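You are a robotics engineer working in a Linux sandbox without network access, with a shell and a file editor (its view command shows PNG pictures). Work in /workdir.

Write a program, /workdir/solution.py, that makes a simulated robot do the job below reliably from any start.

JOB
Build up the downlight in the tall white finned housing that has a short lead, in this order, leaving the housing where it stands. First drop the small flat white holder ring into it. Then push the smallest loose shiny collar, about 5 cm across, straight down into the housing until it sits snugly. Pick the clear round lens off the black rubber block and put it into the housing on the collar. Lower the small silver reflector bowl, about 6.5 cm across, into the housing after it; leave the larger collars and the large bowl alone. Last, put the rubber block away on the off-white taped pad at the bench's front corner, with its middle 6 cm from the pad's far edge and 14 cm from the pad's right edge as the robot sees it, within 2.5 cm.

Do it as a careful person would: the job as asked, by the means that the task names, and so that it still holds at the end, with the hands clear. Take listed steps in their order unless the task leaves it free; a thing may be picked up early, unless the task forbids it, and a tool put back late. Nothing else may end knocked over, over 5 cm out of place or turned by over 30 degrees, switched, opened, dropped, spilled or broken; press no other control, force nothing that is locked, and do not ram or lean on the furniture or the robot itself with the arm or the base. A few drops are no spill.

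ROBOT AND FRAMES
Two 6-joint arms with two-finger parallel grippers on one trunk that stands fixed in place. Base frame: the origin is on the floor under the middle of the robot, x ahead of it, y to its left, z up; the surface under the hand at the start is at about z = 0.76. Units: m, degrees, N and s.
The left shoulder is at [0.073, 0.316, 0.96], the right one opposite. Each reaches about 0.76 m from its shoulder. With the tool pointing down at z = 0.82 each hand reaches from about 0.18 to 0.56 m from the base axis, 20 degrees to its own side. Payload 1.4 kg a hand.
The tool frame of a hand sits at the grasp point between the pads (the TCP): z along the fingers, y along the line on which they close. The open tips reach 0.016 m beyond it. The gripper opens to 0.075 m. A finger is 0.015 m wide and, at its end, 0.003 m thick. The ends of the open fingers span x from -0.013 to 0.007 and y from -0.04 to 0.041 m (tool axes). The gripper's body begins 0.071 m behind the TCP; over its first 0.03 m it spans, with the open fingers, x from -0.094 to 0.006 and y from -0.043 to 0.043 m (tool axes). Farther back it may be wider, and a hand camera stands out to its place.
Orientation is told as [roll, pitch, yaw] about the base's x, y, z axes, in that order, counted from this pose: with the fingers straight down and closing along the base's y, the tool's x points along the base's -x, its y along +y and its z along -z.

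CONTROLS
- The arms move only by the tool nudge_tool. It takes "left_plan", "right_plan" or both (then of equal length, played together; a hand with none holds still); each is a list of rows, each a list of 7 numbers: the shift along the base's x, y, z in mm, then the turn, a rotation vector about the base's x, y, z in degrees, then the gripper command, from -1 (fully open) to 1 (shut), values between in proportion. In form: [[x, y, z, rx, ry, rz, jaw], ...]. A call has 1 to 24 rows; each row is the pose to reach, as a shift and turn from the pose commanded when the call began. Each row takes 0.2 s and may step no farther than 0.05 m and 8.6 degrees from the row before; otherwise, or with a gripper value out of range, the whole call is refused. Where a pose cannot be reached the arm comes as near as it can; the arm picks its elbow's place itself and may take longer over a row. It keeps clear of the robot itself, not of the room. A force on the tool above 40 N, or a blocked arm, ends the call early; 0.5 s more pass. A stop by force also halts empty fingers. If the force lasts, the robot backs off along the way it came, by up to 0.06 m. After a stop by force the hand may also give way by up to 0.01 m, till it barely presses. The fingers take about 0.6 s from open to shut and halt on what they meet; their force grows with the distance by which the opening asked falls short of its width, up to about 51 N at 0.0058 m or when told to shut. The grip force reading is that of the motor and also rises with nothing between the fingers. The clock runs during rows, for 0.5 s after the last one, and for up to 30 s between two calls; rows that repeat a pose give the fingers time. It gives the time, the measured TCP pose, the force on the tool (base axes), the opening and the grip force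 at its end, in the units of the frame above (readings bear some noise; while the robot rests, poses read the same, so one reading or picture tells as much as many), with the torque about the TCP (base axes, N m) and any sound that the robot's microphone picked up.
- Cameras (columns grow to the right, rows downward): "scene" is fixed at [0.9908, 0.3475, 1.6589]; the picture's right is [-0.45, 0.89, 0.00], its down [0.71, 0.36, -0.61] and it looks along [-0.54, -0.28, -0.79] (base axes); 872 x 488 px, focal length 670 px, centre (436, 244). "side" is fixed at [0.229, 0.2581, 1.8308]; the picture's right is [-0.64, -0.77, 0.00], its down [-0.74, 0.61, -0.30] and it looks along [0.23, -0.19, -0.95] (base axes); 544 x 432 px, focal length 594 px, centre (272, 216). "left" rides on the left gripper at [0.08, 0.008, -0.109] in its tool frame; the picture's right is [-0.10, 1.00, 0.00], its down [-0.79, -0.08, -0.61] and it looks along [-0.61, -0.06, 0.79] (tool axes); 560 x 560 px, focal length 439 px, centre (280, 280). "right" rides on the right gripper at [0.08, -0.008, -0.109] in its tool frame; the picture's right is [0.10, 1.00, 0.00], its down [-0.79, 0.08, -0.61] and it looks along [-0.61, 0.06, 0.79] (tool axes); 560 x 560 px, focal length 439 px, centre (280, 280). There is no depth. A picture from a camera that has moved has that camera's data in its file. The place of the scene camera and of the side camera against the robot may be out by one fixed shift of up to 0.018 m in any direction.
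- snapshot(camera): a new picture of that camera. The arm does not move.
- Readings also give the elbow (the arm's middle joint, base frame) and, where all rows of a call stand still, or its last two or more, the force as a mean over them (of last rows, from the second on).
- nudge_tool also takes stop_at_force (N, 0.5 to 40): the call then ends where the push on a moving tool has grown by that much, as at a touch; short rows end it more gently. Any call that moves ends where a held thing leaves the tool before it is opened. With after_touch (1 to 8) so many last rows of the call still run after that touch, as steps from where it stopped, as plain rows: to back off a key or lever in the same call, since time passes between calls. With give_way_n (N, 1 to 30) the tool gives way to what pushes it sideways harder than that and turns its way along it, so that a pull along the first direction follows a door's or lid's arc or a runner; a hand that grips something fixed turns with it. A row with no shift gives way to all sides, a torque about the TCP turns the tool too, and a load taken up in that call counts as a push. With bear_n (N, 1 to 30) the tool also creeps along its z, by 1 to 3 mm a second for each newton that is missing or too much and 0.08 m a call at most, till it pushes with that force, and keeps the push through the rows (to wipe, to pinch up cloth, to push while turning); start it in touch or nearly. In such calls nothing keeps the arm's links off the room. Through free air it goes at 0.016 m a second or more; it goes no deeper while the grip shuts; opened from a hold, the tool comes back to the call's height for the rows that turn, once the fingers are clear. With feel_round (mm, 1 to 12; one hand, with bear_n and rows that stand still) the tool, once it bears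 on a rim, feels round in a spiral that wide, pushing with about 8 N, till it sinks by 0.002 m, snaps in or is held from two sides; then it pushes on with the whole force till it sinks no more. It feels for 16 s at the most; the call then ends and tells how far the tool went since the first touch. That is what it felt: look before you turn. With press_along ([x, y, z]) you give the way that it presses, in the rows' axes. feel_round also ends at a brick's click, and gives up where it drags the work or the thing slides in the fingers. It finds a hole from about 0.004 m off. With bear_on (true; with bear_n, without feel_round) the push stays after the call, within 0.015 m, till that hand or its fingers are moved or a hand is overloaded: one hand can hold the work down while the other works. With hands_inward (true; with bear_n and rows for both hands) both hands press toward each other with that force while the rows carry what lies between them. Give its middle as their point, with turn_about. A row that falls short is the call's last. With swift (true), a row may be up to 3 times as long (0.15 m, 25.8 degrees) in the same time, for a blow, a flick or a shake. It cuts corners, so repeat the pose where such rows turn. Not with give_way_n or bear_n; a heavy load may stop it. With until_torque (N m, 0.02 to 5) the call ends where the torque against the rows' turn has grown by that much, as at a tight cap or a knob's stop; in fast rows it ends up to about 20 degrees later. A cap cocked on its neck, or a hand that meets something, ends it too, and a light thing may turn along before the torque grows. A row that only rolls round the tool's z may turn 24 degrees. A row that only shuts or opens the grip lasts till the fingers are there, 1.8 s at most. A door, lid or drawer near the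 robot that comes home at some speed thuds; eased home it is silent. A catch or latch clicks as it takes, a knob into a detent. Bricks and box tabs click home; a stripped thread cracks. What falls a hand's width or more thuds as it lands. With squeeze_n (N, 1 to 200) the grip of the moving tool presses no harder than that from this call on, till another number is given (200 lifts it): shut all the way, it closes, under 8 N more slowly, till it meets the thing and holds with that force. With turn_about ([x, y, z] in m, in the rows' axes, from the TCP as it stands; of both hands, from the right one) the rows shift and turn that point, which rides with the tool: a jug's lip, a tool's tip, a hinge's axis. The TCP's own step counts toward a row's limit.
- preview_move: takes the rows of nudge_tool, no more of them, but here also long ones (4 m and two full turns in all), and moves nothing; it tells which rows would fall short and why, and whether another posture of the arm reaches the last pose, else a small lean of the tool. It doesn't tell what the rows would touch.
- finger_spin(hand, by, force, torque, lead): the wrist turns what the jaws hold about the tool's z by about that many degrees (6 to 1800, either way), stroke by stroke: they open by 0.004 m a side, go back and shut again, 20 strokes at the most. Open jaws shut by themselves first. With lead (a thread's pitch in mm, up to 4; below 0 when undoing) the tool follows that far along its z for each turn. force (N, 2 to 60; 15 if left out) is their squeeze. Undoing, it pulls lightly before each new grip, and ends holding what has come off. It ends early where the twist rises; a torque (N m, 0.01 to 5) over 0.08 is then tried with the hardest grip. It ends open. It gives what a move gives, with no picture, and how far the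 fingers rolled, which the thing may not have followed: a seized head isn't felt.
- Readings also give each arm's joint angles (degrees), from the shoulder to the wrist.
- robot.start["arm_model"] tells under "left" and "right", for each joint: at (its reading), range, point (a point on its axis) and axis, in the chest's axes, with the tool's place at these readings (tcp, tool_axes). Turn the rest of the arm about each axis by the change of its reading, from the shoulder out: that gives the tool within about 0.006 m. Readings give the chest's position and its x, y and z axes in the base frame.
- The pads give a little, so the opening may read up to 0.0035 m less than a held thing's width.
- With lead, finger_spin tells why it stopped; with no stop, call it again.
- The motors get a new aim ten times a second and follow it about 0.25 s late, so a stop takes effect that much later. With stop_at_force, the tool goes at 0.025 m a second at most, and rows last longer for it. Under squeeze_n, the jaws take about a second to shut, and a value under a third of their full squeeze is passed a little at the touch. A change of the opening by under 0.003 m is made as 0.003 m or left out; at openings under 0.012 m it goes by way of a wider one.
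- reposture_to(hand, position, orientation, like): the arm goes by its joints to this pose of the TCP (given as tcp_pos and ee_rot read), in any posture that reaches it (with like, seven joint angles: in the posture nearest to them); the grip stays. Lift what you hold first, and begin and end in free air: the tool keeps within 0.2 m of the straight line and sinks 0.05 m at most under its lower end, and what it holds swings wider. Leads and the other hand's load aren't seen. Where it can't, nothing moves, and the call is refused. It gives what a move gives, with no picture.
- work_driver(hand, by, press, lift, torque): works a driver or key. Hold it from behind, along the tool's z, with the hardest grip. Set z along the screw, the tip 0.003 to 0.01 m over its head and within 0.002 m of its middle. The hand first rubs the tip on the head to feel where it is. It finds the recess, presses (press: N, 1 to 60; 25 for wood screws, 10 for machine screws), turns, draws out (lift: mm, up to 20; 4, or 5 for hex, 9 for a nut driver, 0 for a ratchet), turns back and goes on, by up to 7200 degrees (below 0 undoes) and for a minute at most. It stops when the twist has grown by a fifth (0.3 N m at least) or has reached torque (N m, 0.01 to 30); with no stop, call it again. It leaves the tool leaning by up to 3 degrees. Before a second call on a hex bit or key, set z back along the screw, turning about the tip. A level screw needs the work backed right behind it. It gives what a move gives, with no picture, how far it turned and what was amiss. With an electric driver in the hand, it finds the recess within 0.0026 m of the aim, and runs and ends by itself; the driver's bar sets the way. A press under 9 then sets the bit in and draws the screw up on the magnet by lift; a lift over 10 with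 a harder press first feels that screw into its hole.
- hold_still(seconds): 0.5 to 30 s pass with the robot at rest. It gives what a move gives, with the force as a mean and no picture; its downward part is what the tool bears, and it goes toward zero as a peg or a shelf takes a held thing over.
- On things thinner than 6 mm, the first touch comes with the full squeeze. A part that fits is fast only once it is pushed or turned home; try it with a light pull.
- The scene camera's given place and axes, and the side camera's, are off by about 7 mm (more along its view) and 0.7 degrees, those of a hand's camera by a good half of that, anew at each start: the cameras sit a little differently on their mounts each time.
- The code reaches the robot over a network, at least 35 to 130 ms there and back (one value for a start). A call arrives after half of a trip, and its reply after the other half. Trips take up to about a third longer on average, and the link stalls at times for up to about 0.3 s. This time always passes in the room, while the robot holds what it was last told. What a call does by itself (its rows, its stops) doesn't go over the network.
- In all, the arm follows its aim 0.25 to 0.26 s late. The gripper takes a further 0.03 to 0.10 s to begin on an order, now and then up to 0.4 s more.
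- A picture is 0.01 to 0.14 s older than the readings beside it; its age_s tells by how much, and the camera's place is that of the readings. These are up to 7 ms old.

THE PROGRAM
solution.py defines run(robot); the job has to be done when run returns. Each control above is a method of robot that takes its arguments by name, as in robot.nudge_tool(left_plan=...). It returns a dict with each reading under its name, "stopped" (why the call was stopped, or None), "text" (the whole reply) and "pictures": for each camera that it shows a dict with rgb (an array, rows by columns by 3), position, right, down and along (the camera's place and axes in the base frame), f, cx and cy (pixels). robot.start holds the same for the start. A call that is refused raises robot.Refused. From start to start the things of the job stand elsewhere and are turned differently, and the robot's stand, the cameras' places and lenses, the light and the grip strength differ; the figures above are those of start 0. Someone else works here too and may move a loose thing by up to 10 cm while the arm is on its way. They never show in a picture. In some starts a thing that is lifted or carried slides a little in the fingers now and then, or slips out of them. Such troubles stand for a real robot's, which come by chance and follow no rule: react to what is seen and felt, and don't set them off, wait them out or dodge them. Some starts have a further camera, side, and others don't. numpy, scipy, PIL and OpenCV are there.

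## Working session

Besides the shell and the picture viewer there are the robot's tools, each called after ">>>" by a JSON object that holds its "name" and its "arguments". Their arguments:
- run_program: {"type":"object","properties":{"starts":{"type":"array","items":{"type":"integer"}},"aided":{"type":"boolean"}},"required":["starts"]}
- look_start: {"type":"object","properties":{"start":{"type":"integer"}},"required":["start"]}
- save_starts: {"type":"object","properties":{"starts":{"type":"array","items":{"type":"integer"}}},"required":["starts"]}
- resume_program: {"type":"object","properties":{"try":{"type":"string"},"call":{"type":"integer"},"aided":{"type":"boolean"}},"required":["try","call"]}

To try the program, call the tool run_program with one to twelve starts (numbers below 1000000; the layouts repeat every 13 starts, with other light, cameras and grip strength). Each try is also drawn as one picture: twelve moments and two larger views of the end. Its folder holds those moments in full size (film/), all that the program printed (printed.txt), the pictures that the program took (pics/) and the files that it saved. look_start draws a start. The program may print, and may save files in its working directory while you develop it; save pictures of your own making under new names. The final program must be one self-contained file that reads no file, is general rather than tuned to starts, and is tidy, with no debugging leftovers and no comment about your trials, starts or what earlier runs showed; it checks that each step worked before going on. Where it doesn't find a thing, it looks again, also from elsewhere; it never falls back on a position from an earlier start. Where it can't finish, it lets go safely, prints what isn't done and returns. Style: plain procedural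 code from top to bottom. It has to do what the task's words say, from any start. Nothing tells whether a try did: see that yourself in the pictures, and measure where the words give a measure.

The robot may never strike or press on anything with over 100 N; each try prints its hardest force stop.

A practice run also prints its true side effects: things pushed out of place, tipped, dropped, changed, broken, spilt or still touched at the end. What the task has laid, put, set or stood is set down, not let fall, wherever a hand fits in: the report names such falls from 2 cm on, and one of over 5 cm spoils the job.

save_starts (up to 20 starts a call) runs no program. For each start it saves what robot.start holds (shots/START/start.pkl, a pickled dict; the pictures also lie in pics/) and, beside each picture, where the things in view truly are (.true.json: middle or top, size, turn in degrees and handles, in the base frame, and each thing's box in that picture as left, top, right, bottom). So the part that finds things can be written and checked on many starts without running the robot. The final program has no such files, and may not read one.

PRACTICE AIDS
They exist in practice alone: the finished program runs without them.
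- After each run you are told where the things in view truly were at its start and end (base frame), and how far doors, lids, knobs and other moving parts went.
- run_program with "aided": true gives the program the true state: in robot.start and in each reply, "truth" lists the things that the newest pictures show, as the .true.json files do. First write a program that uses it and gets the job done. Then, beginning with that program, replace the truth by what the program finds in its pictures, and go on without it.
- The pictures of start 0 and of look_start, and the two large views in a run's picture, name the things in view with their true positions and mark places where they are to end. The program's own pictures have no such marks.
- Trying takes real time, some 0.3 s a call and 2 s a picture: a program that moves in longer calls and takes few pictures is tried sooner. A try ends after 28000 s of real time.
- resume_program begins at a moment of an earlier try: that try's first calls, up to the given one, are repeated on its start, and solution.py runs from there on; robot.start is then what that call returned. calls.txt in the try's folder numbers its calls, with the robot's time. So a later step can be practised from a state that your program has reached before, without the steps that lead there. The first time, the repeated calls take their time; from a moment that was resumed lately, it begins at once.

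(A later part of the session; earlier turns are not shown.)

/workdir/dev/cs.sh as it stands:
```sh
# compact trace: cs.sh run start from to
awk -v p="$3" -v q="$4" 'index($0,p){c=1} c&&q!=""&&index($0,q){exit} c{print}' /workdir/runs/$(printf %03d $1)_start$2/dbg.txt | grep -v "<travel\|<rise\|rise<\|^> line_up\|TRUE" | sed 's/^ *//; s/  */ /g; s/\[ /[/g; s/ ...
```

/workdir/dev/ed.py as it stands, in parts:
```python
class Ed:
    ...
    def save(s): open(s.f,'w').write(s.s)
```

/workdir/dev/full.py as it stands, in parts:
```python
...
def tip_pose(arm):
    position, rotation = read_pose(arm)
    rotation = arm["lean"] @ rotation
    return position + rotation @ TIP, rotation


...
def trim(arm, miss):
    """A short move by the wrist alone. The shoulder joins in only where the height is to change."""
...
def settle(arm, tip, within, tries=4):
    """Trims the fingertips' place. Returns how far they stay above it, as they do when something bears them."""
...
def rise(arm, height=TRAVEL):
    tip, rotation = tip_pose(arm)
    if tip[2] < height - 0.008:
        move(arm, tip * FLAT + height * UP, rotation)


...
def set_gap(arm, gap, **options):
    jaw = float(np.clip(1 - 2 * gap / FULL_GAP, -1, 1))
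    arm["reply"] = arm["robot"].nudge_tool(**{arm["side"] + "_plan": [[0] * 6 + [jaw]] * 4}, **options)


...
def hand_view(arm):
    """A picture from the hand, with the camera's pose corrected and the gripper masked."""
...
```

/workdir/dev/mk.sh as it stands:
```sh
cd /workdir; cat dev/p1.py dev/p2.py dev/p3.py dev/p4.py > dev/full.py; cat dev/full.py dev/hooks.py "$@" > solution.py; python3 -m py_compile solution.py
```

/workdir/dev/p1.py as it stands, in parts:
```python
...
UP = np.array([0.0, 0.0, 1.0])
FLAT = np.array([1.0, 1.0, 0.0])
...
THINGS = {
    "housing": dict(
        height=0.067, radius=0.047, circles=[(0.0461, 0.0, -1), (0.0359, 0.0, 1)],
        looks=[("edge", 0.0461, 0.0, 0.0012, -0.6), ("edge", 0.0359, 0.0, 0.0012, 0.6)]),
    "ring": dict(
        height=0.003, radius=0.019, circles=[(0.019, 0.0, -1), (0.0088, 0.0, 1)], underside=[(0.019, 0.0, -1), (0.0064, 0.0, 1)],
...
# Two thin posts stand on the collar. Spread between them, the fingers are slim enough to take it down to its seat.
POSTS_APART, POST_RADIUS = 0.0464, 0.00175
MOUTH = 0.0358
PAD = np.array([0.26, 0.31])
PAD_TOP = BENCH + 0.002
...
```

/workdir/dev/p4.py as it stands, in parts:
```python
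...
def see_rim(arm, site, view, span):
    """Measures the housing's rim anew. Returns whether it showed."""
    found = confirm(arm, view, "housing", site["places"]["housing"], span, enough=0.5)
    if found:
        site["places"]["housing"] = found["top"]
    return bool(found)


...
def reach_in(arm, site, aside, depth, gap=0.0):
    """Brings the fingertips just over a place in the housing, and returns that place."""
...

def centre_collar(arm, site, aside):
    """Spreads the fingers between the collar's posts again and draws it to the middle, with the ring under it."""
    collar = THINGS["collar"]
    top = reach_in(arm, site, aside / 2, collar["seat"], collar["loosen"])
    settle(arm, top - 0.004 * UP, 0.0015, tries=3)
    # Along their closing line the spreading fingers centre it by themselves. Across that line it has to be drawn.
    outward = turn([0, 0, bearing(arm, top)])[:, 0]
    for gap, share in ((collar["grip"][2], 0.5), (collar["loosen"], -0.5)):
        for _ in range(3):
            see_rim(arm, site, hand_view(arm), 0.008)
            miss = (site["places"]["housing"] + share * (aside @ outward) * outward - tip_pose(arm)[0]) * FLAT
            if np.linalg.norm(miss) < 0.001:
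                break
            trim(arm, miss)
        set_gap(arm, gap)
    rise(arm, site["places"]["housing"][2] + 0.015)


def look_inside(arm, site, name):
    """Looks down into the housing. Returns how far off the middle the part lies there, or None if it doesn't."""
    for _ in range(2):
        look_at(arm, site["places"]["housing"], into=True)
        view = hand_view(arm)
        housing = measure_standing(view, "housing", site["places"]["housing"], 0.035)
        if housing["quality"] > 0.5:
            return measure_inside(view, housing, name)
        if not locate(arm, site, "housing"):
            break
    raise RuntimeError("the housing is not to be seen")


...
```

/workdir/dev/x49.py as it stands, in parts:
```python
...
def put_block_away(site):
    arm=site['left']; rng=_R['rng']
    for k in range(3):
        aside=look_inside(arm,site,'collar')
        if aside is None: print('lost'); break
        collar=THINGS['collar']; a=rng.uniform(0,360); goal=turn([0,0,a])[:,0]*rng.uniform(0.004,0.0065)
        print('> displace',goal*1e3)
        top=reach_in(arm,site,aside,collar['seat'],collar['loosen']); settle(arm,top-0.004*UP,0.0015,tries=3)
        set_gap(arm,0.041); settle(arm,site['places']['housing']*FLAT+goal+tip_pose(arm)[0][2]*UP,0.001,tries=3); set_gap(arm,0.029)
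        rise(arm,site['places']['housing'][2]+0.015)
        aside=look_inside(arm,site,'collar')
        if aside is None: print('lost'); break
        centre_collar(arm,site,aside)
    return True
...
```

>>> {"name": "run_program", "arguments": {"starts": [183,184,185,186,187,188], "aided": true}}

```text
start 183: the program ran to its end; ended at 255 s after 275 calls; force stops 0; side effects: none; picture: runs/096_start183/film.png
truly, at the start (base frame, m): holder ring middle [0.569, 0.35, 0.762], turned 107.0 degrees; downlight housing middle [0.547, 0.088, 0.794], turned -76.0 degrees; reflector collar middle [0.36, 0.04, 0.774], turned -90.0 degrees; first housing mouth top [0.547, 0.088, 0.775], turned -68.0 degrees; lens middle [0.34, 0.14, 0.785], turned -90.0 degrees; reflector middle [0.38, 0.24, 0.776], turned -90.0 degrees; rubber block middle [0.34, 0.14, 0.772], turned -90.0 degrees; taped work pad top [0.334, -0.182, 0.762], turned -90.0 degrees; right driver bit middle [0.325, -0.305, 0.917], turned to -0.0 degrees (shut 0.0, open 360.0); tape roll middle [0.449, -0.368, 0.786], turned -90.0 degrees; right torque collar middle [0.325, -0.305, 0.971], turned to 60.0 degrees (shut 0.0, open 200.0); right start lever middle [0.338, -0.326, 1.057], turned to -0.0 degrees (shut 0.0, open 4.0); LED test bulb middle [0.367, -0.501, 0.69], turned 0.0 degrees; electric screwdriver middle [0.326, -0.305, 1.085], turned -60.0 degrees; rail light plug middle [0.504, -0.511, 0.701], turned 180.0 degrees; tissue paper middle [0.264, -0.215, 0.762], its own corners [[0.224, -0.196, 0.762], [0.245, -0.255, 0.762], [0.303, -0.233, 0.762], [0.282, -0.175, 0.762]], 100% lying open
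truly, at the end (base frame, m): holder ring middle [0.553, 0.089, 0.778], turned 90.0 degrees; downlight housing middle [0.547, 0.089, 0.794], turned -76.0 degrees; reflector collar middle [0.552, 0.09, 0.79], turned -90.0 degrees; first housing mouth top [0.547, 0.089, 0.775], turned -68.0 degrees; lens middle [0.34, 0.14, 0.785], turned -90.0 degrees; reflector middle [0.38, 0.24, 0.776], turned -90.0 degrees; rubber block middle [0.34, 0.14, 0.772], turned -90.0 degrees; taped work pad top [0.334, -0.182, 0.762], turned -90.0 degrees; downlight lead middle [0.498, 0.079, 0.764]; lead connector middle [0.46, 0.086, 0.763], turned -105.0 degrees; right driver bit middle [0.325, -0.305, 0.917], turned to -0.0 degrees (shut 0.0, open 360.0); tape roll middle [0.449, -0.368, 0.786], turned -90.0 degrees; right torque collar middle [0.325, -0.305, 0.971], turned to 60.0 degrees (shut 0.0, open 200.0); screw middle [0.54, -0.065, 0.762], turned 105.0 degrees; screw middle [0.565, -0.062, 0.762], turned 106.0 degrees; screw middle [0.557, -0.063, 0.762], turned -78.0 degrees
truly, parts that move: right driver bit turns from 0 (shut) to 360 (open) degrees: -0 at the start, -0 to -0 on the way, -0 at the end; right torque collar turns from 0 (shut) to 200 (open) degrees: 60 at the start, 60 to 60 on the way, 60 at the end; right start lever turns from 0 (shut) to 4 (open) degrees: -0 at the start, -0 to -0 on the way, -0 at the end
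done
calls 275 pics 83 real 365 s cpu 15

start 184: the program ran to its end; ended at 275 s after 294 calls; force stops 0; side effects: none; picture: runs/096_start184/film.png
truly, at the start (base frame, m): holder ring middle [0.56, 0.179, 0.762], turned 91.0 degrees; downlight housing middle [0.489, 0.065, 0.794], turned -85.0 degrees; reflector collar middle [0.36, 0.04, 0.774], turned -90.0 degrees; first housing mouth top [0.489, 0.065, 0.775], turned -77.0 degrees; lens middle [0.34, 0.14, 0.785], turned -90.0 degrees; reflector middle [0.38, 0.24, 0.776], turned -90.0 degrees; rubber block middle [0.34, 0.14, 0.772], turned -90.0 degrees; taped work pad top [0.334, -0.182, 0.762], turned -90.0 degrees; right torque collar middle [0.325, -0.305, 0.971], turned to 60.0 degrees (shut 0.0, open 200.0); electric screwdriver middle [0.326, -0.305, 1.085], turned -60.0 degrees; right driver bit middle [0.324, -0.305, 0.917], turned to -0.0 degrees (shut 0.0, open 360.0); right start lever middle [0.338, -0.326, 1.057], turned to -0.0 degrees (shut 0.0, open 4.0); tissue paper middle [0.264, -0.215, 0.762], its own corners [[0.224, -0.196, 0.762], [0.245, -0.255, 0.762], [0.303, -0.233, 0.762], [0.282, -0.175, 0.762]], 100% lying open; tissue paper middle [0.31, 0.356, 0.762], its own corners [[0.301, 0.353, 0.764], [0.306, 0.347, 0.76], [0.319, 0.358, 0.76], [0.313, 0.365, 0.76]], 100% lying open; lead connector middle [0.403, 0.077, 0.763], turned -115.0 degrees; downlight lead middle [0.439, 0.063, 0.764]
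truly, at the end (base frame, m): holder ring middle [0.491, 0.065, 0.778], turned 142.0 degrees; downlight housing middle [0.489, 0.065, 0.794], turned -85.0 degrees; reflector collar middle [0.49, 0.064, 0.79], turned -116.0 degrees; first housing mouth top [0.489, 0.065, 0.775], turned -77.0 degrees; lens middle [0.34, 0.14, 0.785], turned -90.0 degrees; reflector middle [0.38, 0.24, 0.776], turned -90.0 degrees; rubber block middle [0.34, 0.14, 0.772], turned -90.0 degrees; taped work pad top [0.334, -0.182, 0.762], turned -90.0 degrees; downlight lead middle [0.439, 0.063, 0.764]; lead connector middle [0.403, 0.077, 0.763], turned -115.0 degrees; screw middle [0.528, -0.069, 0.762], turned 98.0 degrees; screw middle [0.54, -0.065, 0.762], turned 105.0 degrees; screw middle [0.533, -0.072, 0.762], turned 97.0 degrees; screw middle [0.525, -0.072, 0.763], turned -80.0 degrees; screw middle [0.538, -0.07, 0.764], turned -65.0 degrees; screw middle [0.548, -0.066, 0.766], turned -80.0 degrees
truly, parts that move: right torque collar turns from 0 (shut) to 200 (open) degrees: 60 at the start, 60 to 60 on the way, 60 at the end; right driver bit turns from 0 (shut) to 360 (open) degrees: -0 at the start, -0 to -0 on the way, -0 at the end; right start lever turns from 0 (shut) to 4 (open) degrees: -0 at the start, -0 to -0 on the way, -0 at the end; first housing left screw turns from 1800 (shut) to 0 (open) degrees: -0 at the start, -0 to -0 on the way, -0 at the end
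ring: the ring is not to be seen under the hand
done
calls 294 pics 95 real 383 s cpu 19

start 185: the program ran to its end; ended at 269 s after 298 calls; force stops 0; side effects: none; picture: runs/096_start185/film.png
truly, at the start (base frame, m): holder ring middle [0.587, 0.343, 0.762], turned 147.0 degrees; downlight housing middle [0.467, 0.103, 0.794], turned -89.0 degrees; reflector collar middle [0.36, 0.04, 0.774], turned -90.0 degrees; first housing mouth top [0.467, 0.103, 0.775], turned -81.0 degrees; lens middle [0.34, 0.14, 0.785], turned -90.0 degrees; reflector middle [0.38, 0.24, 0.776], turned -90.0 degrees; rubber block middle [0.34, 0.14, 0.772], turned -90.0 degrees; taped work pad top [0.334, -0.182, 0.762], turned -90.0 degrees; right torque collar middle [0.325, -0.305, 0.971], turned to 60.0 degrees (shut 0.0, open 200.0); electric screwdriver middle [0.326, -0.305, 1.085], turned -60.0 degrees; right driver bit middle [0.324, -0.305, 0.917], turned to -0.0 degrees (shut 0.0, open 360.0); right start lever middle [0.338, -0.326, 1.057], turned to -0.0 degrees (shut 0.0, open 4.0); tissue paper middle [0.264, -0.215, 0.762], its own corners [[0.224, -0.196, 0.762], [0.245, -0.255, 0.762], [0.303, -0.233, 0.762], [0.282, -0.175, 0.762]], 100% lying open; tissue paper middle [0.31, 0.356, 0.762], its own corners [[0.301, 0.353, 0.764], [0.306, 0.347, 0.76], [0.319, 0.358, 0.76], [0.313, 0.365, 0.76]], 100% lying open; lead connector middle [0.382, 0.12, 0.763], turned -119.0 degrees; downlight lead middle [0.418, 0.104, 0.764]
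truly, at the end (base frame, m): holder ring middle [0.466, 0.105, 0.778], turned 114.0 degrees; downlight housing middle [0.467, 0.103, 0.794], turned -89.0 degrees; reflector collar middle [0.468, 0.103, 0.79], turned -118.0 degrees; first housing mouth top [0.467, 0.103, 0.775], turned -81.0 degrees; lens middle [0.34, 0.14, 0.785], turned -90.0 degrees; reflector middle [0.38, 0.24, 0.776], turned -90.0 degrees; rubber block middle [0.34, 0.14, 0.772], turned -90.0 degrees; taped work pad top [0.334, -0.182, 0.762], turned -90.0 degrees; downlight lead middle [0.418, 0.104, 0.764]; lead connector middle [0.382, 0.12, 0.763], turned -119.0 degrees; electric screwdriver middle [0.326, -0.305, 1.085], turned -60.0 degrees; screw middle [0.528, -0.069, 0.762], turned 98.0 degrees; screw middle [0.54, -0.065, 0.762], turned 104.0 degrees; screw middle [0.532, -0.071, 0.762], turned 97.0 degrees; screw middle [0.525, -0.072, 0.763], turned -80.0 degrees; screw middle [0.537, -0.069, 0.764], turned -65.0 degrees
truly, parts that move: right torque collar turns from 0 (shut) to 200 (open) degrees: 60 at the start, 60 to 60 on the way, 60 at the end; right driver bit turns from 0 (shut) to 360 (open) degrees: -0 at the start, -0 to -0 on the way, -0 at the end; right start lever turns from 0 (shut) to 4 (open) degrees: -0 at the start, -0 to -0 on the way, -0 at the end
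done
calls 298 pics 97 real 385 s cpu 16

start 186: the program ran to its end; ended at 245 s after 260 calls; force stops 0; side effects: none; picture: runs/096_start186/film.png
truly, at the start (base frame, m): holder ring middle [0.552, 0.354, 0.762], turned -3.0 degrees; downlight housing middle [0.626, 0.158, 0.794], turned -125.0 degrees; reflector collar middle [0.41, 0.04, 0.774], turned -90.0 degrees; first housing mouth top [0.626, 0.158, 0.775], turned -117.0 degrees; lens middle [0.39, 0.14, 0.785], turned -90.0 degrees; reflector middle [0.43, 0.24, 0.776], turned -90.0 degrees; rubber block middle [0.39, 0.14, 0.772], turned -90.0 degrees; taped work pad top [0.384, -0.182, 0.762], turned -90.0 degrees; tissue paper middle [0.36, 0.356, 0.762], its own corners [[0.351, 0.353, 0.764], [0.356, 0.347, 0.76], [0.369, 0.358, 0.76], [0.363, 0.365, 0.76]], 100% lying open; right torque collar middle [0.375, -0.305, 0.971], turned to 60.0 degrees (shut 0.0, open 200.0); electric screwdriver middle [0.376, -0.305, 1.085], turned -60.0 degrees; right driver bit middle [0.374, -0.305, 0.917], turned to -0.0 degrees (shut 0.0, open 360.0); right start lever middle [0.388, -0.326, 1.057], turned to -0.0 degrees (shut 0.0, open 4.0); tissue paper middle [0.314, -0.215, 0.762], its own corners [[0.274, -0.196, 0.762], [0.295, -0.255, 0.762], [0.353, -0.233, 0.762], [0.332, -0.175, 0.762]], 100% lying open; lead connector middle [0.568, 0.223, 0.763], turned -155.0 degrees; downlight lead middle [0.587, 0.189, 0.764]
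truly, at the end (base frame, m): holder ring middle [0.629, 0.159, 0.778], turned -25.0 degrees; downlight housing middle [0.625, 0.159, 0.794], turned -124.0 degrees; reflector collar middle [0.628, 0.159, 0.79], turned -106.0 degrees; first housing mouth top [0.625, 0.159, 0.775], turned -116.0 degrees; lens middle [0.39, 0.14, 0.785], turned -90.0 degrees; reflector middle [0.43, 0.24, 0.776], turned -90.0 degrees; rubber block middle [0.39, 0.14, 0.772], turned -90.0 degrees; taped work pad top [0.384, -0.182, 0.762], turned -90.0 degrees; downlight lead middle [0.586, 0.189, 0.764]; lead connector middle [0.567, 0.223, 0.763], turned -156.0 degrees; screw bag middle [0.673, -0.062, 0.783]; electric screwdriver middle [0.376, -0.305, 1.085], turned -60.0 degrees; right start lever middle [0.388, -0.326, 1.057], turned to -0.0 degrees (shut 0.0, open 4.0); right torque collar middle [0.375, -0.305, 0.971], turned to 60.0 degrees (shut 0.0, open 200.0); right driver bit middle [0.374, -0.305, 0.917], turned to -0.0 degrees (shut 0.0, open 360.0); tissue paper middle [0.36, 0.356, 0.762], its own corners [[0.351, 0.353, 0.764], [0.356, 0.347, 0.76], [0.369, 0.358, 0.76], [0.363, 0.365, 0.76]], 100% lying open
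truly, parts that move: right torque collar turns from 0 (shut) to 200 (open) degrees: 60 at the start, 60 to 60 on the way, 60 at the end; right driver bit turns from 0 (shut) to 360 (open) degrees: -0 at the start, -0 to -0 on the way, -0 at the end; right start lever turns from 0 (shut) to 4 (open) degrees: -0 at the start, -0 to -0 on the way, -0 at the end
done
calls 260 pics 81 real 340 s cpu 15

start 187: the program ran to its end; ended at 269 s after 306 calls; force stops 0; side effects: none; picture: runs/096_start187/film.png
truly, at the start (base frame, m): holder ring middle [0.516, 0.435, 0.762], turned -82.0 degrees; downlight housing middle [0.598, 0.131, 0.794], turned -64.0 degrees; reflector collar middle [0.41, 0.09, 0.774], turned -90.0 degrees; first housing mouth top [0.598, 0.131, 0.775], turned -56.0 degrees; lens middle [0.39, 0.19, 0.785], turned -90.0 degrees; reflector middle [0.43, 0.29, 0.776], turned -90.0 degrees; rubber block middle [0.39, 0.19, 0.772], turned -90.0 degrees; taped work pad top [0.384, -0.132, 0.762], turned -90.0 degrees; right driver bit middle [0.375, -0.255, 0.917], turned to -0.0 degrees (shut 0.0, open 360.0); right torque collar middle [0.375, -0.255, 0.971], turned to 60.0 degrees (shut 0.0, open 200.0); tape roll middle [0.499, -0.318, 0.786], turned -90.0 degrees; LED test bulb middle [0.417, -0.451, 0.69], turned 0.0 degrees; right start lever middle [0.388, -0.276, 1.057], turned to -0.0 degrees (shut 0.0, open 4.0); rail light plug middle [0.554, -0.461, 0.701], turned 180.0 degrees; electric screwdriver middle [0.376, -0.255, 1.085], turned -60.0 degrees; tissue paper middle [0.314, -0.165, 0.762], its own corners [[0.274, -0.146, 0.762], [0.295, -0.205, 0.762], [0.353, -0.183, 0.762], [0.332, -0.125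, 0.762]], 100% lying open
truly, at the end (base frame, m): holder ring middle [0.599, 0.136, 0.778], turned -115.0 degrees; downlight housing middle [0.599, 0.133, 0.794], turned -61.0 degrees; reflector collar middle [0.6, 0.134, 0.79], turned -99.0 degrees; first housing mouth top [0.599, 0.133, 0.775], turned -53.0 degrees; lens middle [0.39, 0.19, 0.785], turned -90.0 degrees; reflector middle [0.43, 0.29, 0.776], turned -90.0 degrees; rubber block middle [0.39, 0.19, 0.772], turned -90.0 degrees; taped work pad top [0.384, -0.132, 0.762], turned -90.0 degrees; downlight lead middle [0.554, 0.112, 0.764]; lead connector middle [0.515, 0.111, 0.763], turned -94.0 degrees; right driver bit middle [0.375, -0.255, 0.917], turned to -0.0 degrees (shut 0.0, open 360.0); right torque collar middle [0.375, -0.255, 0.971], turned to 60.0 degrees (shut 0.0, open 200.0); screw middle [0.59, -0.015, 0.762], turned 104.0 degrees; screw middle [0.615, -0.012, 0.762], turned 106.0 degrees; screw middle [0.607, -0.013, 0.762], turned -78.0 degrees; screw middle [0.598, -0.016, 0.766], turned -80.0 degrees
truly, parts that move: right driver bit turns from 0 (shut) to 360 (open) degrees: -0 at the start, -0 to -0 on the way, -0 at the end; right torque collar turns from 0 (shut) to 200 (open) degrees: 60 at the start, 60 to 60 on the way, 60 at the end; right start lever turns from 0 (shut) to 4 (open) degrees: -0 at the start, -0 to -0 on the way, -0 at the end
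done
calls 306 pics 100 real 396 s cpu 17

start 188: the program ran to its end; ended at 280 s after 336 calls; force stops 0; side effects: none; picture: runs/096_start188/film.png
truly, at the start (base frame, m): holder ring middle [0.515, 0.127, 0.762], turned 3.0 degrees; downlight housing middle [0.593, 0.011, 0.794], turned -10.0 degrees; reflector collar middle [0.41, -0.06, 0.774], turned -90.0 degrees; first housing mouth top [0.593, 0.011, 0.775], turned -2.0 degrees; lens middle [0.39, 0.04, 0.785], turned -90.0 degrees; reflector middle [0.43, 0.14, 0.776], turned -90.0 degrees; rubber block middle [0.39, 0.04, 0.772], turned -90.0 degrees; taped work pad top [0.384, -0.282, 0.762], turned -90.0 degrees; right torque collar middle [0.375, -0.405, 0.971], turned to 60.0 degrees (shut 0.0, open 200.0); tissue paper middle [0.36, 0.256, 0.762], its own corners [[0.351, 0.253, 0.764], [0.356, 0.247, 0.76], [0.369, 0.258, 0.76], [0.363, 0.265, 0.76]], 100% lying open; electric screwdriver middle [0.376, -0.405, 1.085], turned -60.0 degrees; right driver bit middle [0.374, -0.405, 0.917], turned to -0.0 degrees (shut 0.0, open 360.0); right start lever middle [0.388, -0.426, 1.057], turned to -0.0 degrees (shut 0.0, open 4.0); tissue paper middle [0.313, -0.315, 0.762], its own corners [[0.274, -0.296, 0.762], [0.295, -0.355, 0.762], [0.353, -0.333, 0.762], [0.332, -0.275, 0.762]], 100% lying open; small downlight housing middle [0.541, -0.269, 0.783], turned -90.0 degrees; lead connector middle [0.559, -0.069, 0.763], turned -40.0 degrees
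truly, at the end (base frame, m): holder ring middle [0.58, 0.002, 0.778], turned -2.0 degrees; downlight housing middle [0.583, 0.008, 0.794], turned -8.0 degrees; reflector collar middle [0.582, 0.002, 0.79], turned -154.0 degrees; first housing mouth top [0.583, 0.008, 0.775], turned 0.0 degrees; lens middle [0.39, 0.04, 0.785], turned -90.0 degrees; reflector middle [0.43, 0.14, 0.776], turned -90.0 degrees; rubber block middle [0.39, 0.04, 0.772], turned -90.0 degrees; taped work pad top [0.384, -0.282, 0.762], turned -90.0 degrees; downlight lead middle [0.573, -0.041, 0.764]; lead connector middle [0.552, -0.074, 0.763], turned -38.0 degrees; screw middle [0.59, -0.165, 0.762], turned 104.0 degrees; screw middle [0.614, -0.162, 0.762], turned 106.0 degrees; screw middle [0.598, -0.167, 0.762], turned 100.0 degrees; screw middle [0.578, -0.169, 0.762], turned 98.0 degrees; screw middle [0.598, -0.166, 0.766], turned -80.0 degrees; screw middle [0.606, -0.163, 0.762], turned -78.0 degrees
truly, parts that move: right torque collar turns from 0 (shut) to 200 (open) degrees: 60 at the start, 60 to 60 on the way, 60 at the end; right driver bit turns from 0 (shut) to 360 (open) degrees: -0 at the start, -0 to -0 on the way, -0 at the end; right start lever turns from 0 (shut) to 4 (open) degrees: -0 at the start, -0 to -0 on the way, -0 at the end
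done
calls 336 pics 110 real 420 s cpu 18
```

```bash
cd /workdir; for s in 183 184 185 186 187 188; do echo $s; grep -h " CC seen" runs/096_start$s/dbg.txt | sed 's/array//g'; done
```

```text
183
 CC seen [-2.6  0.7] true (([-3. ,  1.9, -4. ]), 0) -> (([ 0.5,  1.3, -4. ]), 0) housing moved [0. 0.] tilt 23
 CC seen [-0.7 -2.4] true (([-1.9, -3. , -4. ]), 0) -> (([-1.8, -0.8, -4. ]), 0) housing moved [0. 0.] tilt 23
 CC seen [2.8 7.7] true (([ 3.5,  7. , -2. ]), 4) -> (([ 4.2,  2.9, -4. ]), 0) housing moved [0. 0.] tilt 23
184
 CC seen [0.9 4.5] true (([ 1.2,  4.1, -4. ]), 0) -> (([ 1.4, -0.4, -4. ]), 0) housing moved [0. 0.] tilt 23
 CC seen [-1.   1.4] true (([-1.9,  1.3, -4. ]), 0) -> (([-1.4,  0.4, -4. ]), 0) housing moved [0. 0.] tilt 23
 CC seen [-3.8 -2.9] true (([-2.5, -3.7, -4. ]), 0) -> (([ 0.,  0., -4.]), 0) housing moved [0. 0.] tilt 23
 CC seen [3.  4.7] true (([ 2.5,  3.7, -4. ]), 0) -> (([ 1.4, -0.4, -4. ]), 0) housing moved [0. 0.] tilt 23
185
 CC seen [0.4 4.4] true (([ 0.4,  3.6, -4. ]), 0) -> (([ 0.4,  1.3, -4. ]), 0) housing moved [0. 0.] tilt 23
 CC seen [-2.6 -3. ] true (([-1.8, -3.1, -4. ]), 0) -> (([ 2.2, -2.2, -4. ]), 0) housing moved [0. 0.] tilt 23
 CC seen [1.8 2.4] true (([ 1.8,  0.9, -4. ]), 0) -> (([ 0.4,  1.3, -4. ]), 0) housing moved [0. 0.] tilt 23
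 CC seen [-2.2  4.3] true (([-2.7,  3.1, -4. ]), 0) -> (([ 0.9,  0.5, -4. ]), 0) housing moved [0. 0.] tilt 23
186
 CC seen [-2.   3.4] true (([-1. ,  3.9, -4. ]), 0) -> (([-1.2,  0.7, -4. ]), 0) housing moved [0. 0.] tilt 29
 CC seen [ 6.1 -3. ] true (([ 5.6, -1.7, -4. ]), 0) -> (([ 3.2, -0.2, -4. ]), 0) housing moved [0. 1.] tilt 29
 CC seen [3.4 2.9] true (([ 3.4,  2.9, -4. ]), 0) -> (([ 2.9,  0.7, -4. ]), 0) housing moved [-1.  0.] tilt 27
187
 CC seen [ 5.7 -4.1] true (([ 5.7, -1.4, -4. ]), 0) -> (([-2.2,  0.3, -4. ]), 0) housing moved [0. 0.] tilt 23
 CC seen [7.2 2.8] true (([ 7.6,  2.4, -2. ]), 4) -> (([-1. , -0.3, -4. ]), 0) housing moved [1. 2.] tilt 23
 CC seen [-1.5  3.1] true (([-2.8,  2.3, -4. ]), 0) -> (([ 0.3, -1. , -4. ]), 0) housing moved [0. 0.] tilt 23
 CC seen [6. 2.] true (([ 5.1,  3.7, -4. ]), 0) -> (([ 0.7,  1.3, -4. ]), 0) housing moved [0. 0.] tilt 23
188
 CC seen [ 5.8 -4.2] true (([ 5.2, -5.1, -4. ]), 0) -> (([ 2.5, -6.6, -4. ]), 0) housing moved [-1. -1.] tilt 33
 CC seen [ 2.  -6.8] true (([ 2.5, -6.6, -4. ]), 0) -> (([ 2.1, -5.7, -4. ]), 0) housing moved [-1. -1.] tilt 31
 CC seen [-1.   0.1] true (([-1.7, -1. , -2. ]), 4) -> (([-1.2, -1.9, -2. ]), 4) housing moved [0. 0.] tilt 33
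 CC seen [ 2.9 -5.6] true (([ 3.5, -6.1, -4. ]), 0) -> (([-0.5, -7.2, -4. ]), 0) housing moved [ 0. -1.] tilt 31
 CC seen [ 1.7 -7.4] true (([ 3. , -5.2, -4. ]), 0) -> (([ 2.1, -5.7, -4. ]), 0) housing moved [0. 0.] tilt 31
```

```bash
cd /workdir; W=150 sh dev/cs.sh 96 188 "> sink_loose [0.0005" "> press" | head -90; python3 dev/t39.py '/workdir/runs/096_start*/dbg.txt' 2>/dev/null | tail -6
```

```text
> sink_loose [0.0005] t=73.8 call=81
. 82 move<sink_loose tip [594.1 2.1 817.2] 33.4/0 col-H [3 -2] bot 788 t2
. 83 sink_loose<g tip [594.5 2.5 817.6] 33.4/0 col-H [3 -2] bot 788 t2
[29] rim [590.5 5. 836.5] d [-0.3 0.6 -0.9] tilt [-0. -0.1] q 0.84
. 85 trim<sink_loose tip [593.3 -2.7 813.5] 33.4/0 col-H [2 -7] bot 784 t3
. 86 sink_loose<g tip [593.5 -2.4 814.3] 33.4/0 col-H [2 -7] bot 784 t3
[30] rim [590.5 4.4 836.7] d [-0. -0.6 0.1] tilt [-0. 0.1] q 0.78
. 88 trim<sink_loose tip [593.2 -2.8 814.1] 33.4/0 col-H [2 -7] bot 784 t3
[31] rim [590.2 4.5 836.6] d [-0.3 0.1 -0.1] tilt [-0.1 0. ] q 0.75
release collar top [590.7 -0.5 824.7] off [-2.5 2.3 10.6]
. 90 gap>29.0 tip [593.1 -3.1 814.2] 27.5/0 col-H [2 -7] bot 776 t0
. 91 gap>29.4 tip [592.8 -3.9 814.3] 30.6/0 col-H [2 -7] bot 776 t0
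> look_inside ['collar'] t=82.8 call=92
. 94 travel<look_at tip [604. 2.9 908.8] 30.6/0 col-H [2 -7] bot 776 t0
[32] look_inside housing [594.8 9.3 839.4] d [4.6 4.8 2.8] tilt [0.7 0. ] q 0.90
[33] look_inside collar [597.8 3.1 813.5] d [3. -6.5 -1.9] tilt [1.6 0.3] q 0.69
[34] look_inside ring [602.3 6.2 793.8] d [7.5 -3.7 3.4] tilt [-0.3 -1.2] q 0.60
< tip [616.9 11.3 936.4] gap 30.599999999999998 [3. -6.5 -0. ]
> centre_collar [] t=86.0 call=98
. 99 gap>29.0 tip [616.3 11.8 935.4] 30.6/0 col-H [2 -7] bot 776 t0
[35] rim [590.4 3.8 836.3] d [0.3 -0.7 -0.3] tilt [0.1 -0.2] q 0.90
. 103 move<reach_in tip [592.8 1.8 823.7] 30.6/0 col-H [2 -7] bot 776 t0
. 104 trim<settle tip [591.3 -0.1 819.6] 30.6/0 col-H [2 -7] bot 776 t0
[36] rim [589.4 3.1 835.4] d [-0.9 -0.7 -0.8] tilt [-0.1 0. ] q 0.86
. 106 trim<settle tip [590.5 -0.6 813.6] 30.6/0 col-H [2 -7] bot 776 t0
. 107 trim<settle tip [590. 0.6 808.5] 30.6/0 col-H [2 -7] bot 776 t0
[37] rim [590. 3.5 835.8] d [0.5 0.5 0.4] tilt [0.1 0. ] q 0.76
. 109 trim<centre_collar tip [594. 1.5 809.9] 30.4/0 col-H [3 -5] bot 776 t1
[38] rim [589.9 3.4 836. ] d [-0.1 -0.1 0.1] tilt [0. -0.1] q 0.79
. 111 trim<centre_collar tip [592.9 1.6 809.2] 30.4/0 col-H [3 -5] bot 776 t0
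[39] rim [589.8 3.3 836.1] d [-0.1 -0.1 0.2] tilt [-0. 0.] q 0.77
. 113 gap>41.0 tip [592.8 1.9 808.8] 41.1/0 col-H [3 -6] bot 776 t0
[40] rim [588.1 4.6 835.7] d [-1.7 1.3 -0.4] tilt [-0.7 -1. ] q 0.85
. 115 trim<centre_collar tip [592.5 1.9 808.8] 41.4/0 col-H [3 -6] bot 776 t0
[41] rim [587.1 6.3 836. ] d [-1.2 1.9 0.2] tilt [0.3 0.7] q 0.84
. 117 trim<centre_collar tip [588. 5.1 809.2] 41.4/0 H [591 12 796] t3 col-H [3 -6] bot 777 t3
[42] rim [578.3 13. 841.5] d [-8.7 6.7 5.6] tilt [-0.3 -0.4] q 0.44
. 119 trim<centre_collar tip [583.3 7.2 809.4] 41.4/0 H [589 13 798] t7 col-H [3 -6] bot 777 t7
. 120 gap>29.0 tip [584.1 8. 807.9] 28.2/0 col-H [-1 -7] bot 776 t0
CC seen [5.8 -4.2] true (array([5.2, -5.1, -4. ]), 0) -> (array([2.5, -6.6, -4. ]), 0) housing moved [-1. -1.] tilt 33
> look_inside ['collar'] t=103.9 call=123
[43] look_inside housing [594.2 8.3 839.9] d [7.3 1.9 4. ] tilt [0.9 0.4] q 0.91
[44] look_inside collar [592.5 1.8 818.2] d [-1.6 -6.9 2.3] tilt [0.5 1.1] q 0.55
[45] look_inside ring [596.8 5. 799.6] d [2.9 -4.1 8.7] tilt [-0.3 -0. ] q 0.56
< tip [617.7 12. 931.8] gap 28.2 [-1.6 -6.9 0. ]
> centre_collar [] t=106.5 call=128
. 129 gap>29.0 tip [618. 12.5 931.6] 28.2/0 col-H [-1 -7] bot 776 t0
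[46] rim [589.3 3.7 835.7] d [2.4 -2.7 -0.2] tilt [0.3 0.4] q 0.96
. 133 move<reach_in tip [585.3 4.6 813.6] 28.2/0 col-H [-1 -7] bot 776 t0
. 134 trim<settle tip [588.5 -1.9 817.8] 28.2/0 col-H [-1 -7] bot 776 t0
. 135 trim<settle tip [590.3 0.5 820.2] 28.2/0 col-H [-1 -7] bot 776 t0
. 136 trim<settle tip [588.5 -1. 822.2] 28.2/0 col-H [-1 -7] bot 776 t0
[47] rim [589.4 3. 837.2] d [-0.1 -0.6 1.3] tilt [-0.1 -0.1] q 0.85
. 138 trim<settle tip [589.2 -1.1 818.8] 28.2/0 col-H [-1 -7] bot 776 t0
. 139 trim<settle tip [589.1 -0.7 817.9] 28.2/0 col-H [-1 -7] bot 776 t0
. 140 trim<settle tip [589.5 -1. 812.6] 28.2/0 col-H [-1 -7] bot 776 t0
. 141 trim<settle tip [589. -1.6 809.9] 28.2/0 col-H [-1 -7] bot 776 t0
[48] rim [589.5 3.1 836. ] d [0.1 0.2 -1.1] tilt [0.1 0. ] q 0.79
. 143 trim<centre_collar tip [590. 0.3 809.5] 28.2/0 col-H [-1 -6] bot 776 t0
[49] rim [590.3 3.7 836.3] d [0.8 0.5 0.2] tilt [-0. -0.1] q 0.81
. 145 trim<centre_collar tip [589.9 2.1 809.3] 28.2/0 col-H [0 -6] bot 776 t0
[50] rim [589.8 4.3 835.9] d [-0.5 0.6 -0.4] tilt [0.1 0.1] q 0.77
. 147 trim<centre_collar tip [590.5 2.2 809.9] 28.2/0 col-H [0 -5] bot 776 t0
. 148 gap>41.0 tip [593.2 4.6 810.1] 41.1/0 col-H [-1 -6] bot 776 t0
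[51] rim [587.6 5.9 835.9] d [-2.1 1.6 -0. ] tilt [-0.8 -1. ] q 0.78
. 150 trim<centre_collar tip [592.3 3.4 809.6] 41.1/0 col-H [-1 -6] bot 776 t0
[52] rim [587.2 4.6 836.1] d [-0.6 -1.2 0.2] tilt [-0.2 -0.1] q 0.82
. 152 trim<centre_collar tip [589. 5.3 809.5] 41.1/0 H [590 11 796] t3 col-H [0 -6] bot 776 t3
[53] rim [584.8 5.8 836.9] d [-2.5 1.3 0.8] tilt [-1. -2.] q 0.87
. 154 trim<centre_collar tip [587.6 5.4 808.9] 40.9/0 H [590 11 796] t3 col-H [0 -6] bot 776 t3
. 155 gap>29.0 tip [583.5 6.1 807.8] 27.9/0 col-H [-1 -5] bot 776 t0
CC seen [2. -6.8] true (array([2.5, -6.6, -4. ]), 0) -> (array([2.1, -5.7, -4. ]), 0) housing moved [-1. -1.] tilt 31
> look_inside ['collar'] t=128.3 call=158
[54] look_inside housing [586.9 9. 841.3] d [1.8 3.4 4.4] tilt [1.9 2.8] q 0.88
[55] look_inside collar [584.8 4. 817.8] d [-1. -5.7 0.4] tilt [2.1 3.2] q 0.68
[56] look_inside ring [588.9 8. 796. ] d [4.3 -2.5 3.6] tilt [-0.3 0.4] q 0.49
< tip [613.2 11.3 927.2] gap 27.900000000000002 [-1. -5.7 0. ]
096_start183 [526.   -0.5  -0.6  -0.5   0.    0.   -0.4   0.9  -0.4   0.9   2.  777.    0.    0. ]
096_start184 [485.9   0.6   0.5   0.1   0.    0.    0.9   0.5   0.9   0.5   2.  780.    0.    0. ]
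096_start185 [447.9   0.   -0.2   0.    0.9   0.5   0.    0.    0.9   0.5   0.  784.    0.    0. ]
096_start186 [575.1   0.2   0.6   0.6   0.    0.   -1.2   0.7  -1.2   0.7   2.  776.    0.    0. ]
096_start187 [556.6   0.4   0.    0.1   1.9   0.7   0.    0.    1.9   0.7   2.  779.    0.    0. ]
096_start188 [602.8   0.1  -0.3   0.1   0.    0.    2.2   0.1   2.2   0.1   3.  784.    0.    0. ]
```

```bash
cd /workdir; ls runs/096_start188/pics | head -60 | tr '\n' ' '; grep -n "collar" dev/p1_v12.py dev/p1_v3.py | head; grep -n "grip=" dev/p1_v*.py | grep -v "0.0045\|0.004,\|0.0115\|0.013" | head -20; cat dev/x47.py | head -40
```

```text
000_left.json 000_left.png 000_right.json 000_right.png 000_scene.json 000_scene.png 000_side.json 000_side.png 003_scene.json 003_scene.png 004_side.json 004_side.png 007_left.json 007_left.png 008_left.json 008_left.png 009_scene.json 009_scene.png 010_side.json 010_side.png 011_scene.json 011_scene.png 012_side.json 012_side.png 014_left.json 014_left.png 019_left.json 019_left.png 021_left.json 021_left.png 026_left.json 026_left.png 032_left.json 032_left.png 034_left.json 034_left.png 036_left.json 036_left.png 039_left.json 039_left.png 042_left.json 042_left.png 045_left.json 045_left.png 053_left.json 053_left.png 054_scene.json 054_scene.png 055_side.json 055_side.png 059_left.json 059_left.png 064_left.json 064_left.png 069_left.json 069_left.png 072_left.json 072_left.png 077_left.json 077_left.png dev/p1_v12.py:1:"""Builds up the downlight (ring, collar, lens, reflector) and puts the rubber block away on the pad.
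dev/p1_v12.py:50:    "collar": dict(
dev/p1_v12.py:74:PARTS = ["ring", "collar", "lens", "reflector"]
dev/p1_v3.py:1:"""Builds up the downlight (ring, collar, lens, reflector) and puts the rubber block away on the pad.
dev/p1_v3.py:43:    "collar": dict(
dev/p1_v3.py:67:PARTS = ["ring", "collar", "lens", "reflector"]
dev/p1_v10.py:56:        grip=(0.019, 0.066, 0.0, 0.051), squeeze=15, loosen=0.0552, seat=0.024),
dev/p1_v10.py:61:        grip=(0.005, 0.058, 0.0, 0.0435), ahead=0.0015, squeeze=15, loosen=0.047, seat=0.021),
dev/p1_v11.py:56:        grip=(0.019, 0.066, 0.0, 0.051), squeeze=15, loosen=0.0552, seat=0.024, astray=0.0055),
dev/p1_v12.py:56:        grip=(0.019, 0.066, 0.0, 0.051), squeeze=15, loosen=0.0552, seat=0.024, astray=0.0055),
dev/p1_v3.py:49:        grip=(0.019, 0.066, 0.0, 0.051), loosen=0.0552, seat=0.024),
dev/p1_v3.py:60:        grip=(0.0075, 0.02, 0.04, 0.0332), loosen=0.02, seat=0.009),
dev/p1_v4.py:49:        grip=(0.019, 0.066, 0.0, 0.051), loosen=0.0552, seat=0.024),
dev/p1_v4.py:60:        grip=(0.0075, 0.02, 0.04, 0.0332), loosen=0.02, seat=0.007),
dev/p1_v5.py:51:        grip=(0.019, 0.066, 0.0, 0.051), squeeze=15, loosen=0.0552, seat=0.024),
dev/p1_v5.py:62:        grip=(0.009, 0.02, 0.041, 0.0328), squeeze=200, loosen=0.02, seat=0.007),
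dev/p1_v6.py:52:        grip=(0.019, 0.066, 0.0, 0.051), squeeze=15, loosen=0.0552, seat=0.024),
dev/p1_v6.py:63:        grip=(0.009, 0.02, 0.041, 0.0328), squeeze=200, loosen=0.02, seat=0.007),
dev/p1_v7.py:56:        grip=(0.019, 0.066, 0.0, 0.051), squeeze=15, loosen=0.0552, seat=0.024),
dev/p1_v7.py:61:        grip=(0.005, 0.058, 0.0, 0.0435), ahead=0.0015, squeeze=15, loosen=0.047, seat=0.021),
dev/p1_v7.py:67:        grip=(0.009, 0.02, 0.041, 0.0328), squeeze=200, loosen=0.02, seat=0.007),
dev/p1_v8.py:56:        grip=(0.019, 0.066, 0.0, 0.051), squeeze=15, loosen=0.0552, seat=0.024),
dev/p1_v8.py:61:        grip=(0.005, 0.058, 0.0, 0.0435), ahead=0.0015, squeeze=15, loosen=0.047, seat=0.021),
dev/p1_v8.py:67:        grip=(0.009, 0.02, 0.041, 0.0328), squeeze=200, loosen=0.02, seat=0.007),
dev/p1_v9.py:56:        grip=(0.019, 0.066, 0.0, 0.051), squeeze=15, loosen=0.0552, seat=0.024),
dev/p1_v9.py:61:        grip=(0.005, 0.058, 0.0, 0.0435), ahead=0.0015, squeeze=15, loosen=0.047, seat=0.021),

def _run(robot):
    left, right = new_arm(robot, "left"), new_arm(robot, "right"); arm=left; P=builtins.print
    left["inward"], right["inward"] = -1, 1
    site = dict(robot=robot, left=left, right=right, places={}, aside=np.zeros(3),loose=["housing", "ring", "reflector", "lens", "collar"],
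                hands={name: ["left"] for name in THINGS},shifts={camera: np.zeros(3) for camera in ("scene", "side") if camera in robot.start["pictures"]})
    if tip_pose(right)[0][1] > -0.25: rest(right, joint_angles(right)[0])
    register(site,locate(left, site, "housing")['top'])
    top=locate(arm,site,'collar')['top']; _R['part']='collar'
    C=lambda:np.array(_R['T']['reflector collar']['centre'])*1e3
    TI=lambda:(_R['T']['reflector collar']['tilt'],_R['T']['reflector collar']['yaw'])
    for depth,ahead,entry,ask in CASES:
        try:
            rot=attitude(_R['T']['reflector collar']['yaw']+93,28); out=np.cross(rot[:,1],UP)
            set_gap(arm,.06); travel(arm,top+.03*UP,rot)
            for h in (.011,None):
                f=confirm(arm,bench_view(arm),'collar',top,.025)
                if not f: f=locate(arm,site,'collar')
                top=f['top']
                if h: set_gap(arm,entry); move(arm,top+h*UP-.001*out,rot); settle(arm,top+h*UP-.001*out,.002)
            cs=C()
            tip=top+ahead*out-depth*UP; move(arm,tip,rot); settle(arm,tip,.001)
            t0=tip_pose(arm)[0]; c0=C(); hand_view(arm)
            set_gap(arm,ask,squeeze_n=200); g=reading(arm,'finger_gap'); t1=tip_pose(arm)[0]; c1=C()
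            move(arm,t1+.02*UP,rot); hand_view(arm); c2=C(); g2=reading(arm,'finger_gap')
            P('d%.1f a%.1f s%.1f'%((top-t0)[2]*1e3,(t0-top)@out*1e3,(t0-top)@rot[:,1]*1e3),'gap %.1f %.1f F%.0f'%(g*1e3,g2*1e3,reading(arm,'gripper_force')),'up %.1f'%((t1-t0)[2]*1e3),'enter',(c0-cs).round(),'shift',(c1-c0).round(),'lift',(c2-c1).round(),TI())
            move(arm,t1+.002*UP,rot); set_gap(arm,entry); rise(arm,top[2]+.03)
        except RuntimeError as t: P(t); let_go(arm)
CASES=[(.006,.001,.028,.046),(.004,.001,.028,.046),(.008,.001,.029,.046),(.006,.003,.028,.046)]
```

```bash
cd /workdir; python3 - <<'E'
from PIL import Image
ims=[Image.open(f'runs/096_start188/pics/{n}_left.png') for n in ('059','064','069','072')]
import glob
m=Image.new('RGB',(1120,1120))
for i,im in enumerate(ims): m.paste(im,((i%2)*560,(i//2)*560))
m.save('/tmp/m.png')
E
```

```text
(no output)
```

View /tmp/m.png

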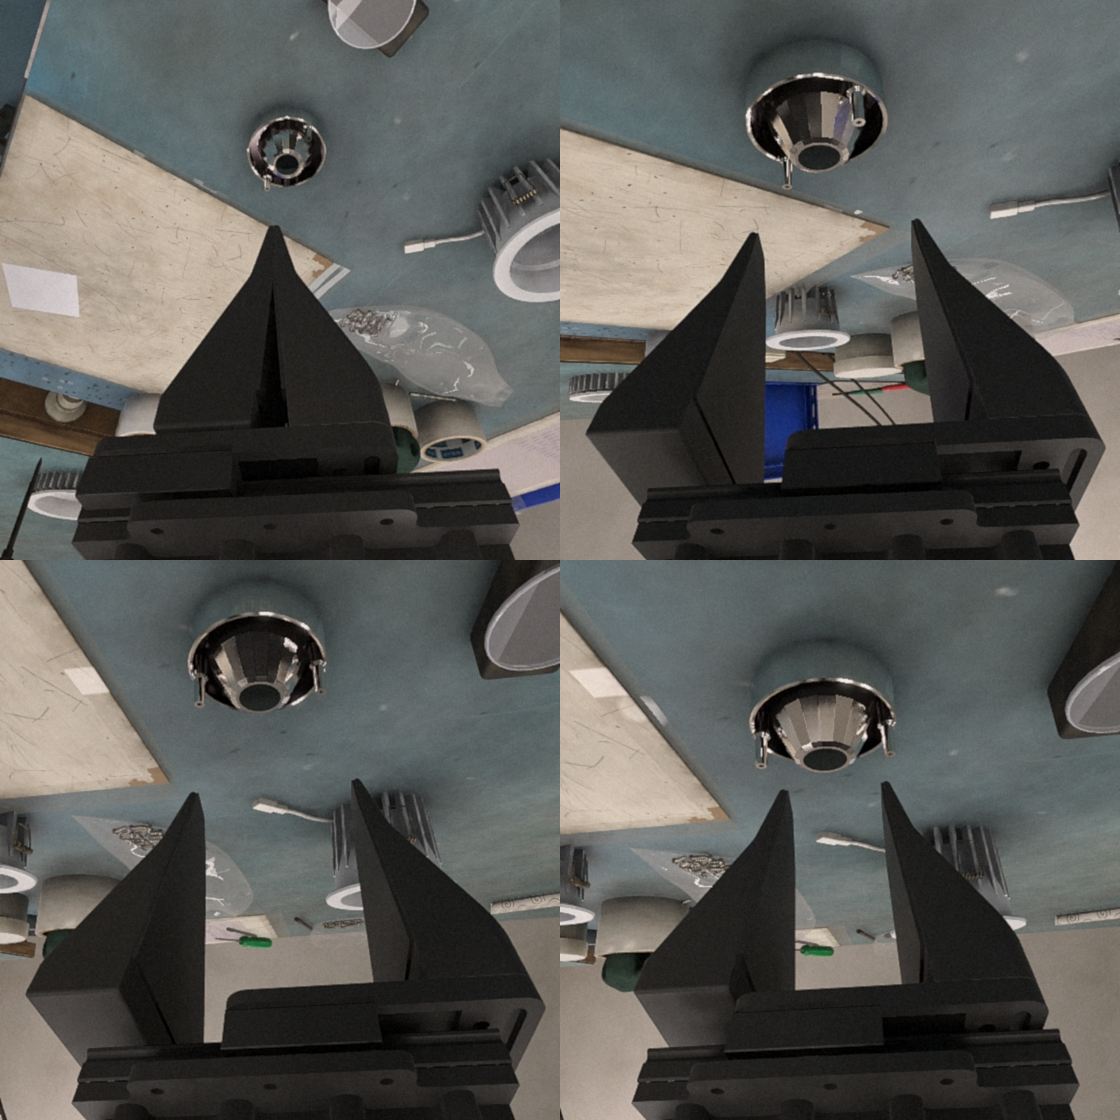

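```bash
cd /workdir; python3 - <<'E'
s=open('dev/p4.py').read()
a=s.index('def centre_collar'); b=s.index('def look_inside')
s=s[:a]+'''def centre_collar(arm, site, aside):
    """Pinches the collar's cone and draws it to the middle, with the ring under it."""
    top = reach_in(arm, site, aside, THINGS["collar"]["seat"], CONE_WIDTH + 0.005)
    settle(arm, top - 0.005 * UP, 0.0015, tries=3)
    set_gap(arm, CONE_WIDTH - 0.006, squeeze_n=8)
    for _ in range(3):
        see_rim(arm, site, hand_view(arm), 0.008)
        miss = (site["places"]["housing"] - tip_pose(arm)[0]) * FLAT
        if np.linalg.norm(miss) < 0.001:
            break
        trim(arm, miss)
    set_gap(arm, CONE_WIDTH + 0.005)
    rise(arm, site["places"]["housing"][2] + 0.015)


'''+s[b:]
open('dev/p4.py','w').write(s)
s=open('dev/p1.py').read()
s=s.replace("POSTS_APART, POST_RADIUS = 0.0464, 0.00175\n","POSTS_APART, POST_RADIUS = 0.0464, 0.00175\nCONE_WIDTH = 0.022\n")
open('dev/p1.py','w').write(s)
s=open('dev/x49.py').read()
s=s.replace("top=reach_in(arm,site,aside,collar['seat'],collar['loosen']); settle(arm,top-0.004*UP,0.0015,tries=3)","top=reach_in(arm,site,aside,collar['seat'],0.027); settle(arm,top-0.005*UP,0.0015,tries=3)")
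s=s.replace("set_gap(arm,0.041);","set_gap(arm,0.016,squeeze_n=8);").replace("set_gap(arm,0.029)","set_gap(arm,0.027)").replace("uniform(0.004,0.0065)","uniform(0.0045,0.006)")
open('dev/x49.py','w').write(s)
E
sh dev/mk.sh dev/x49.py
```

```text
(no output)
```

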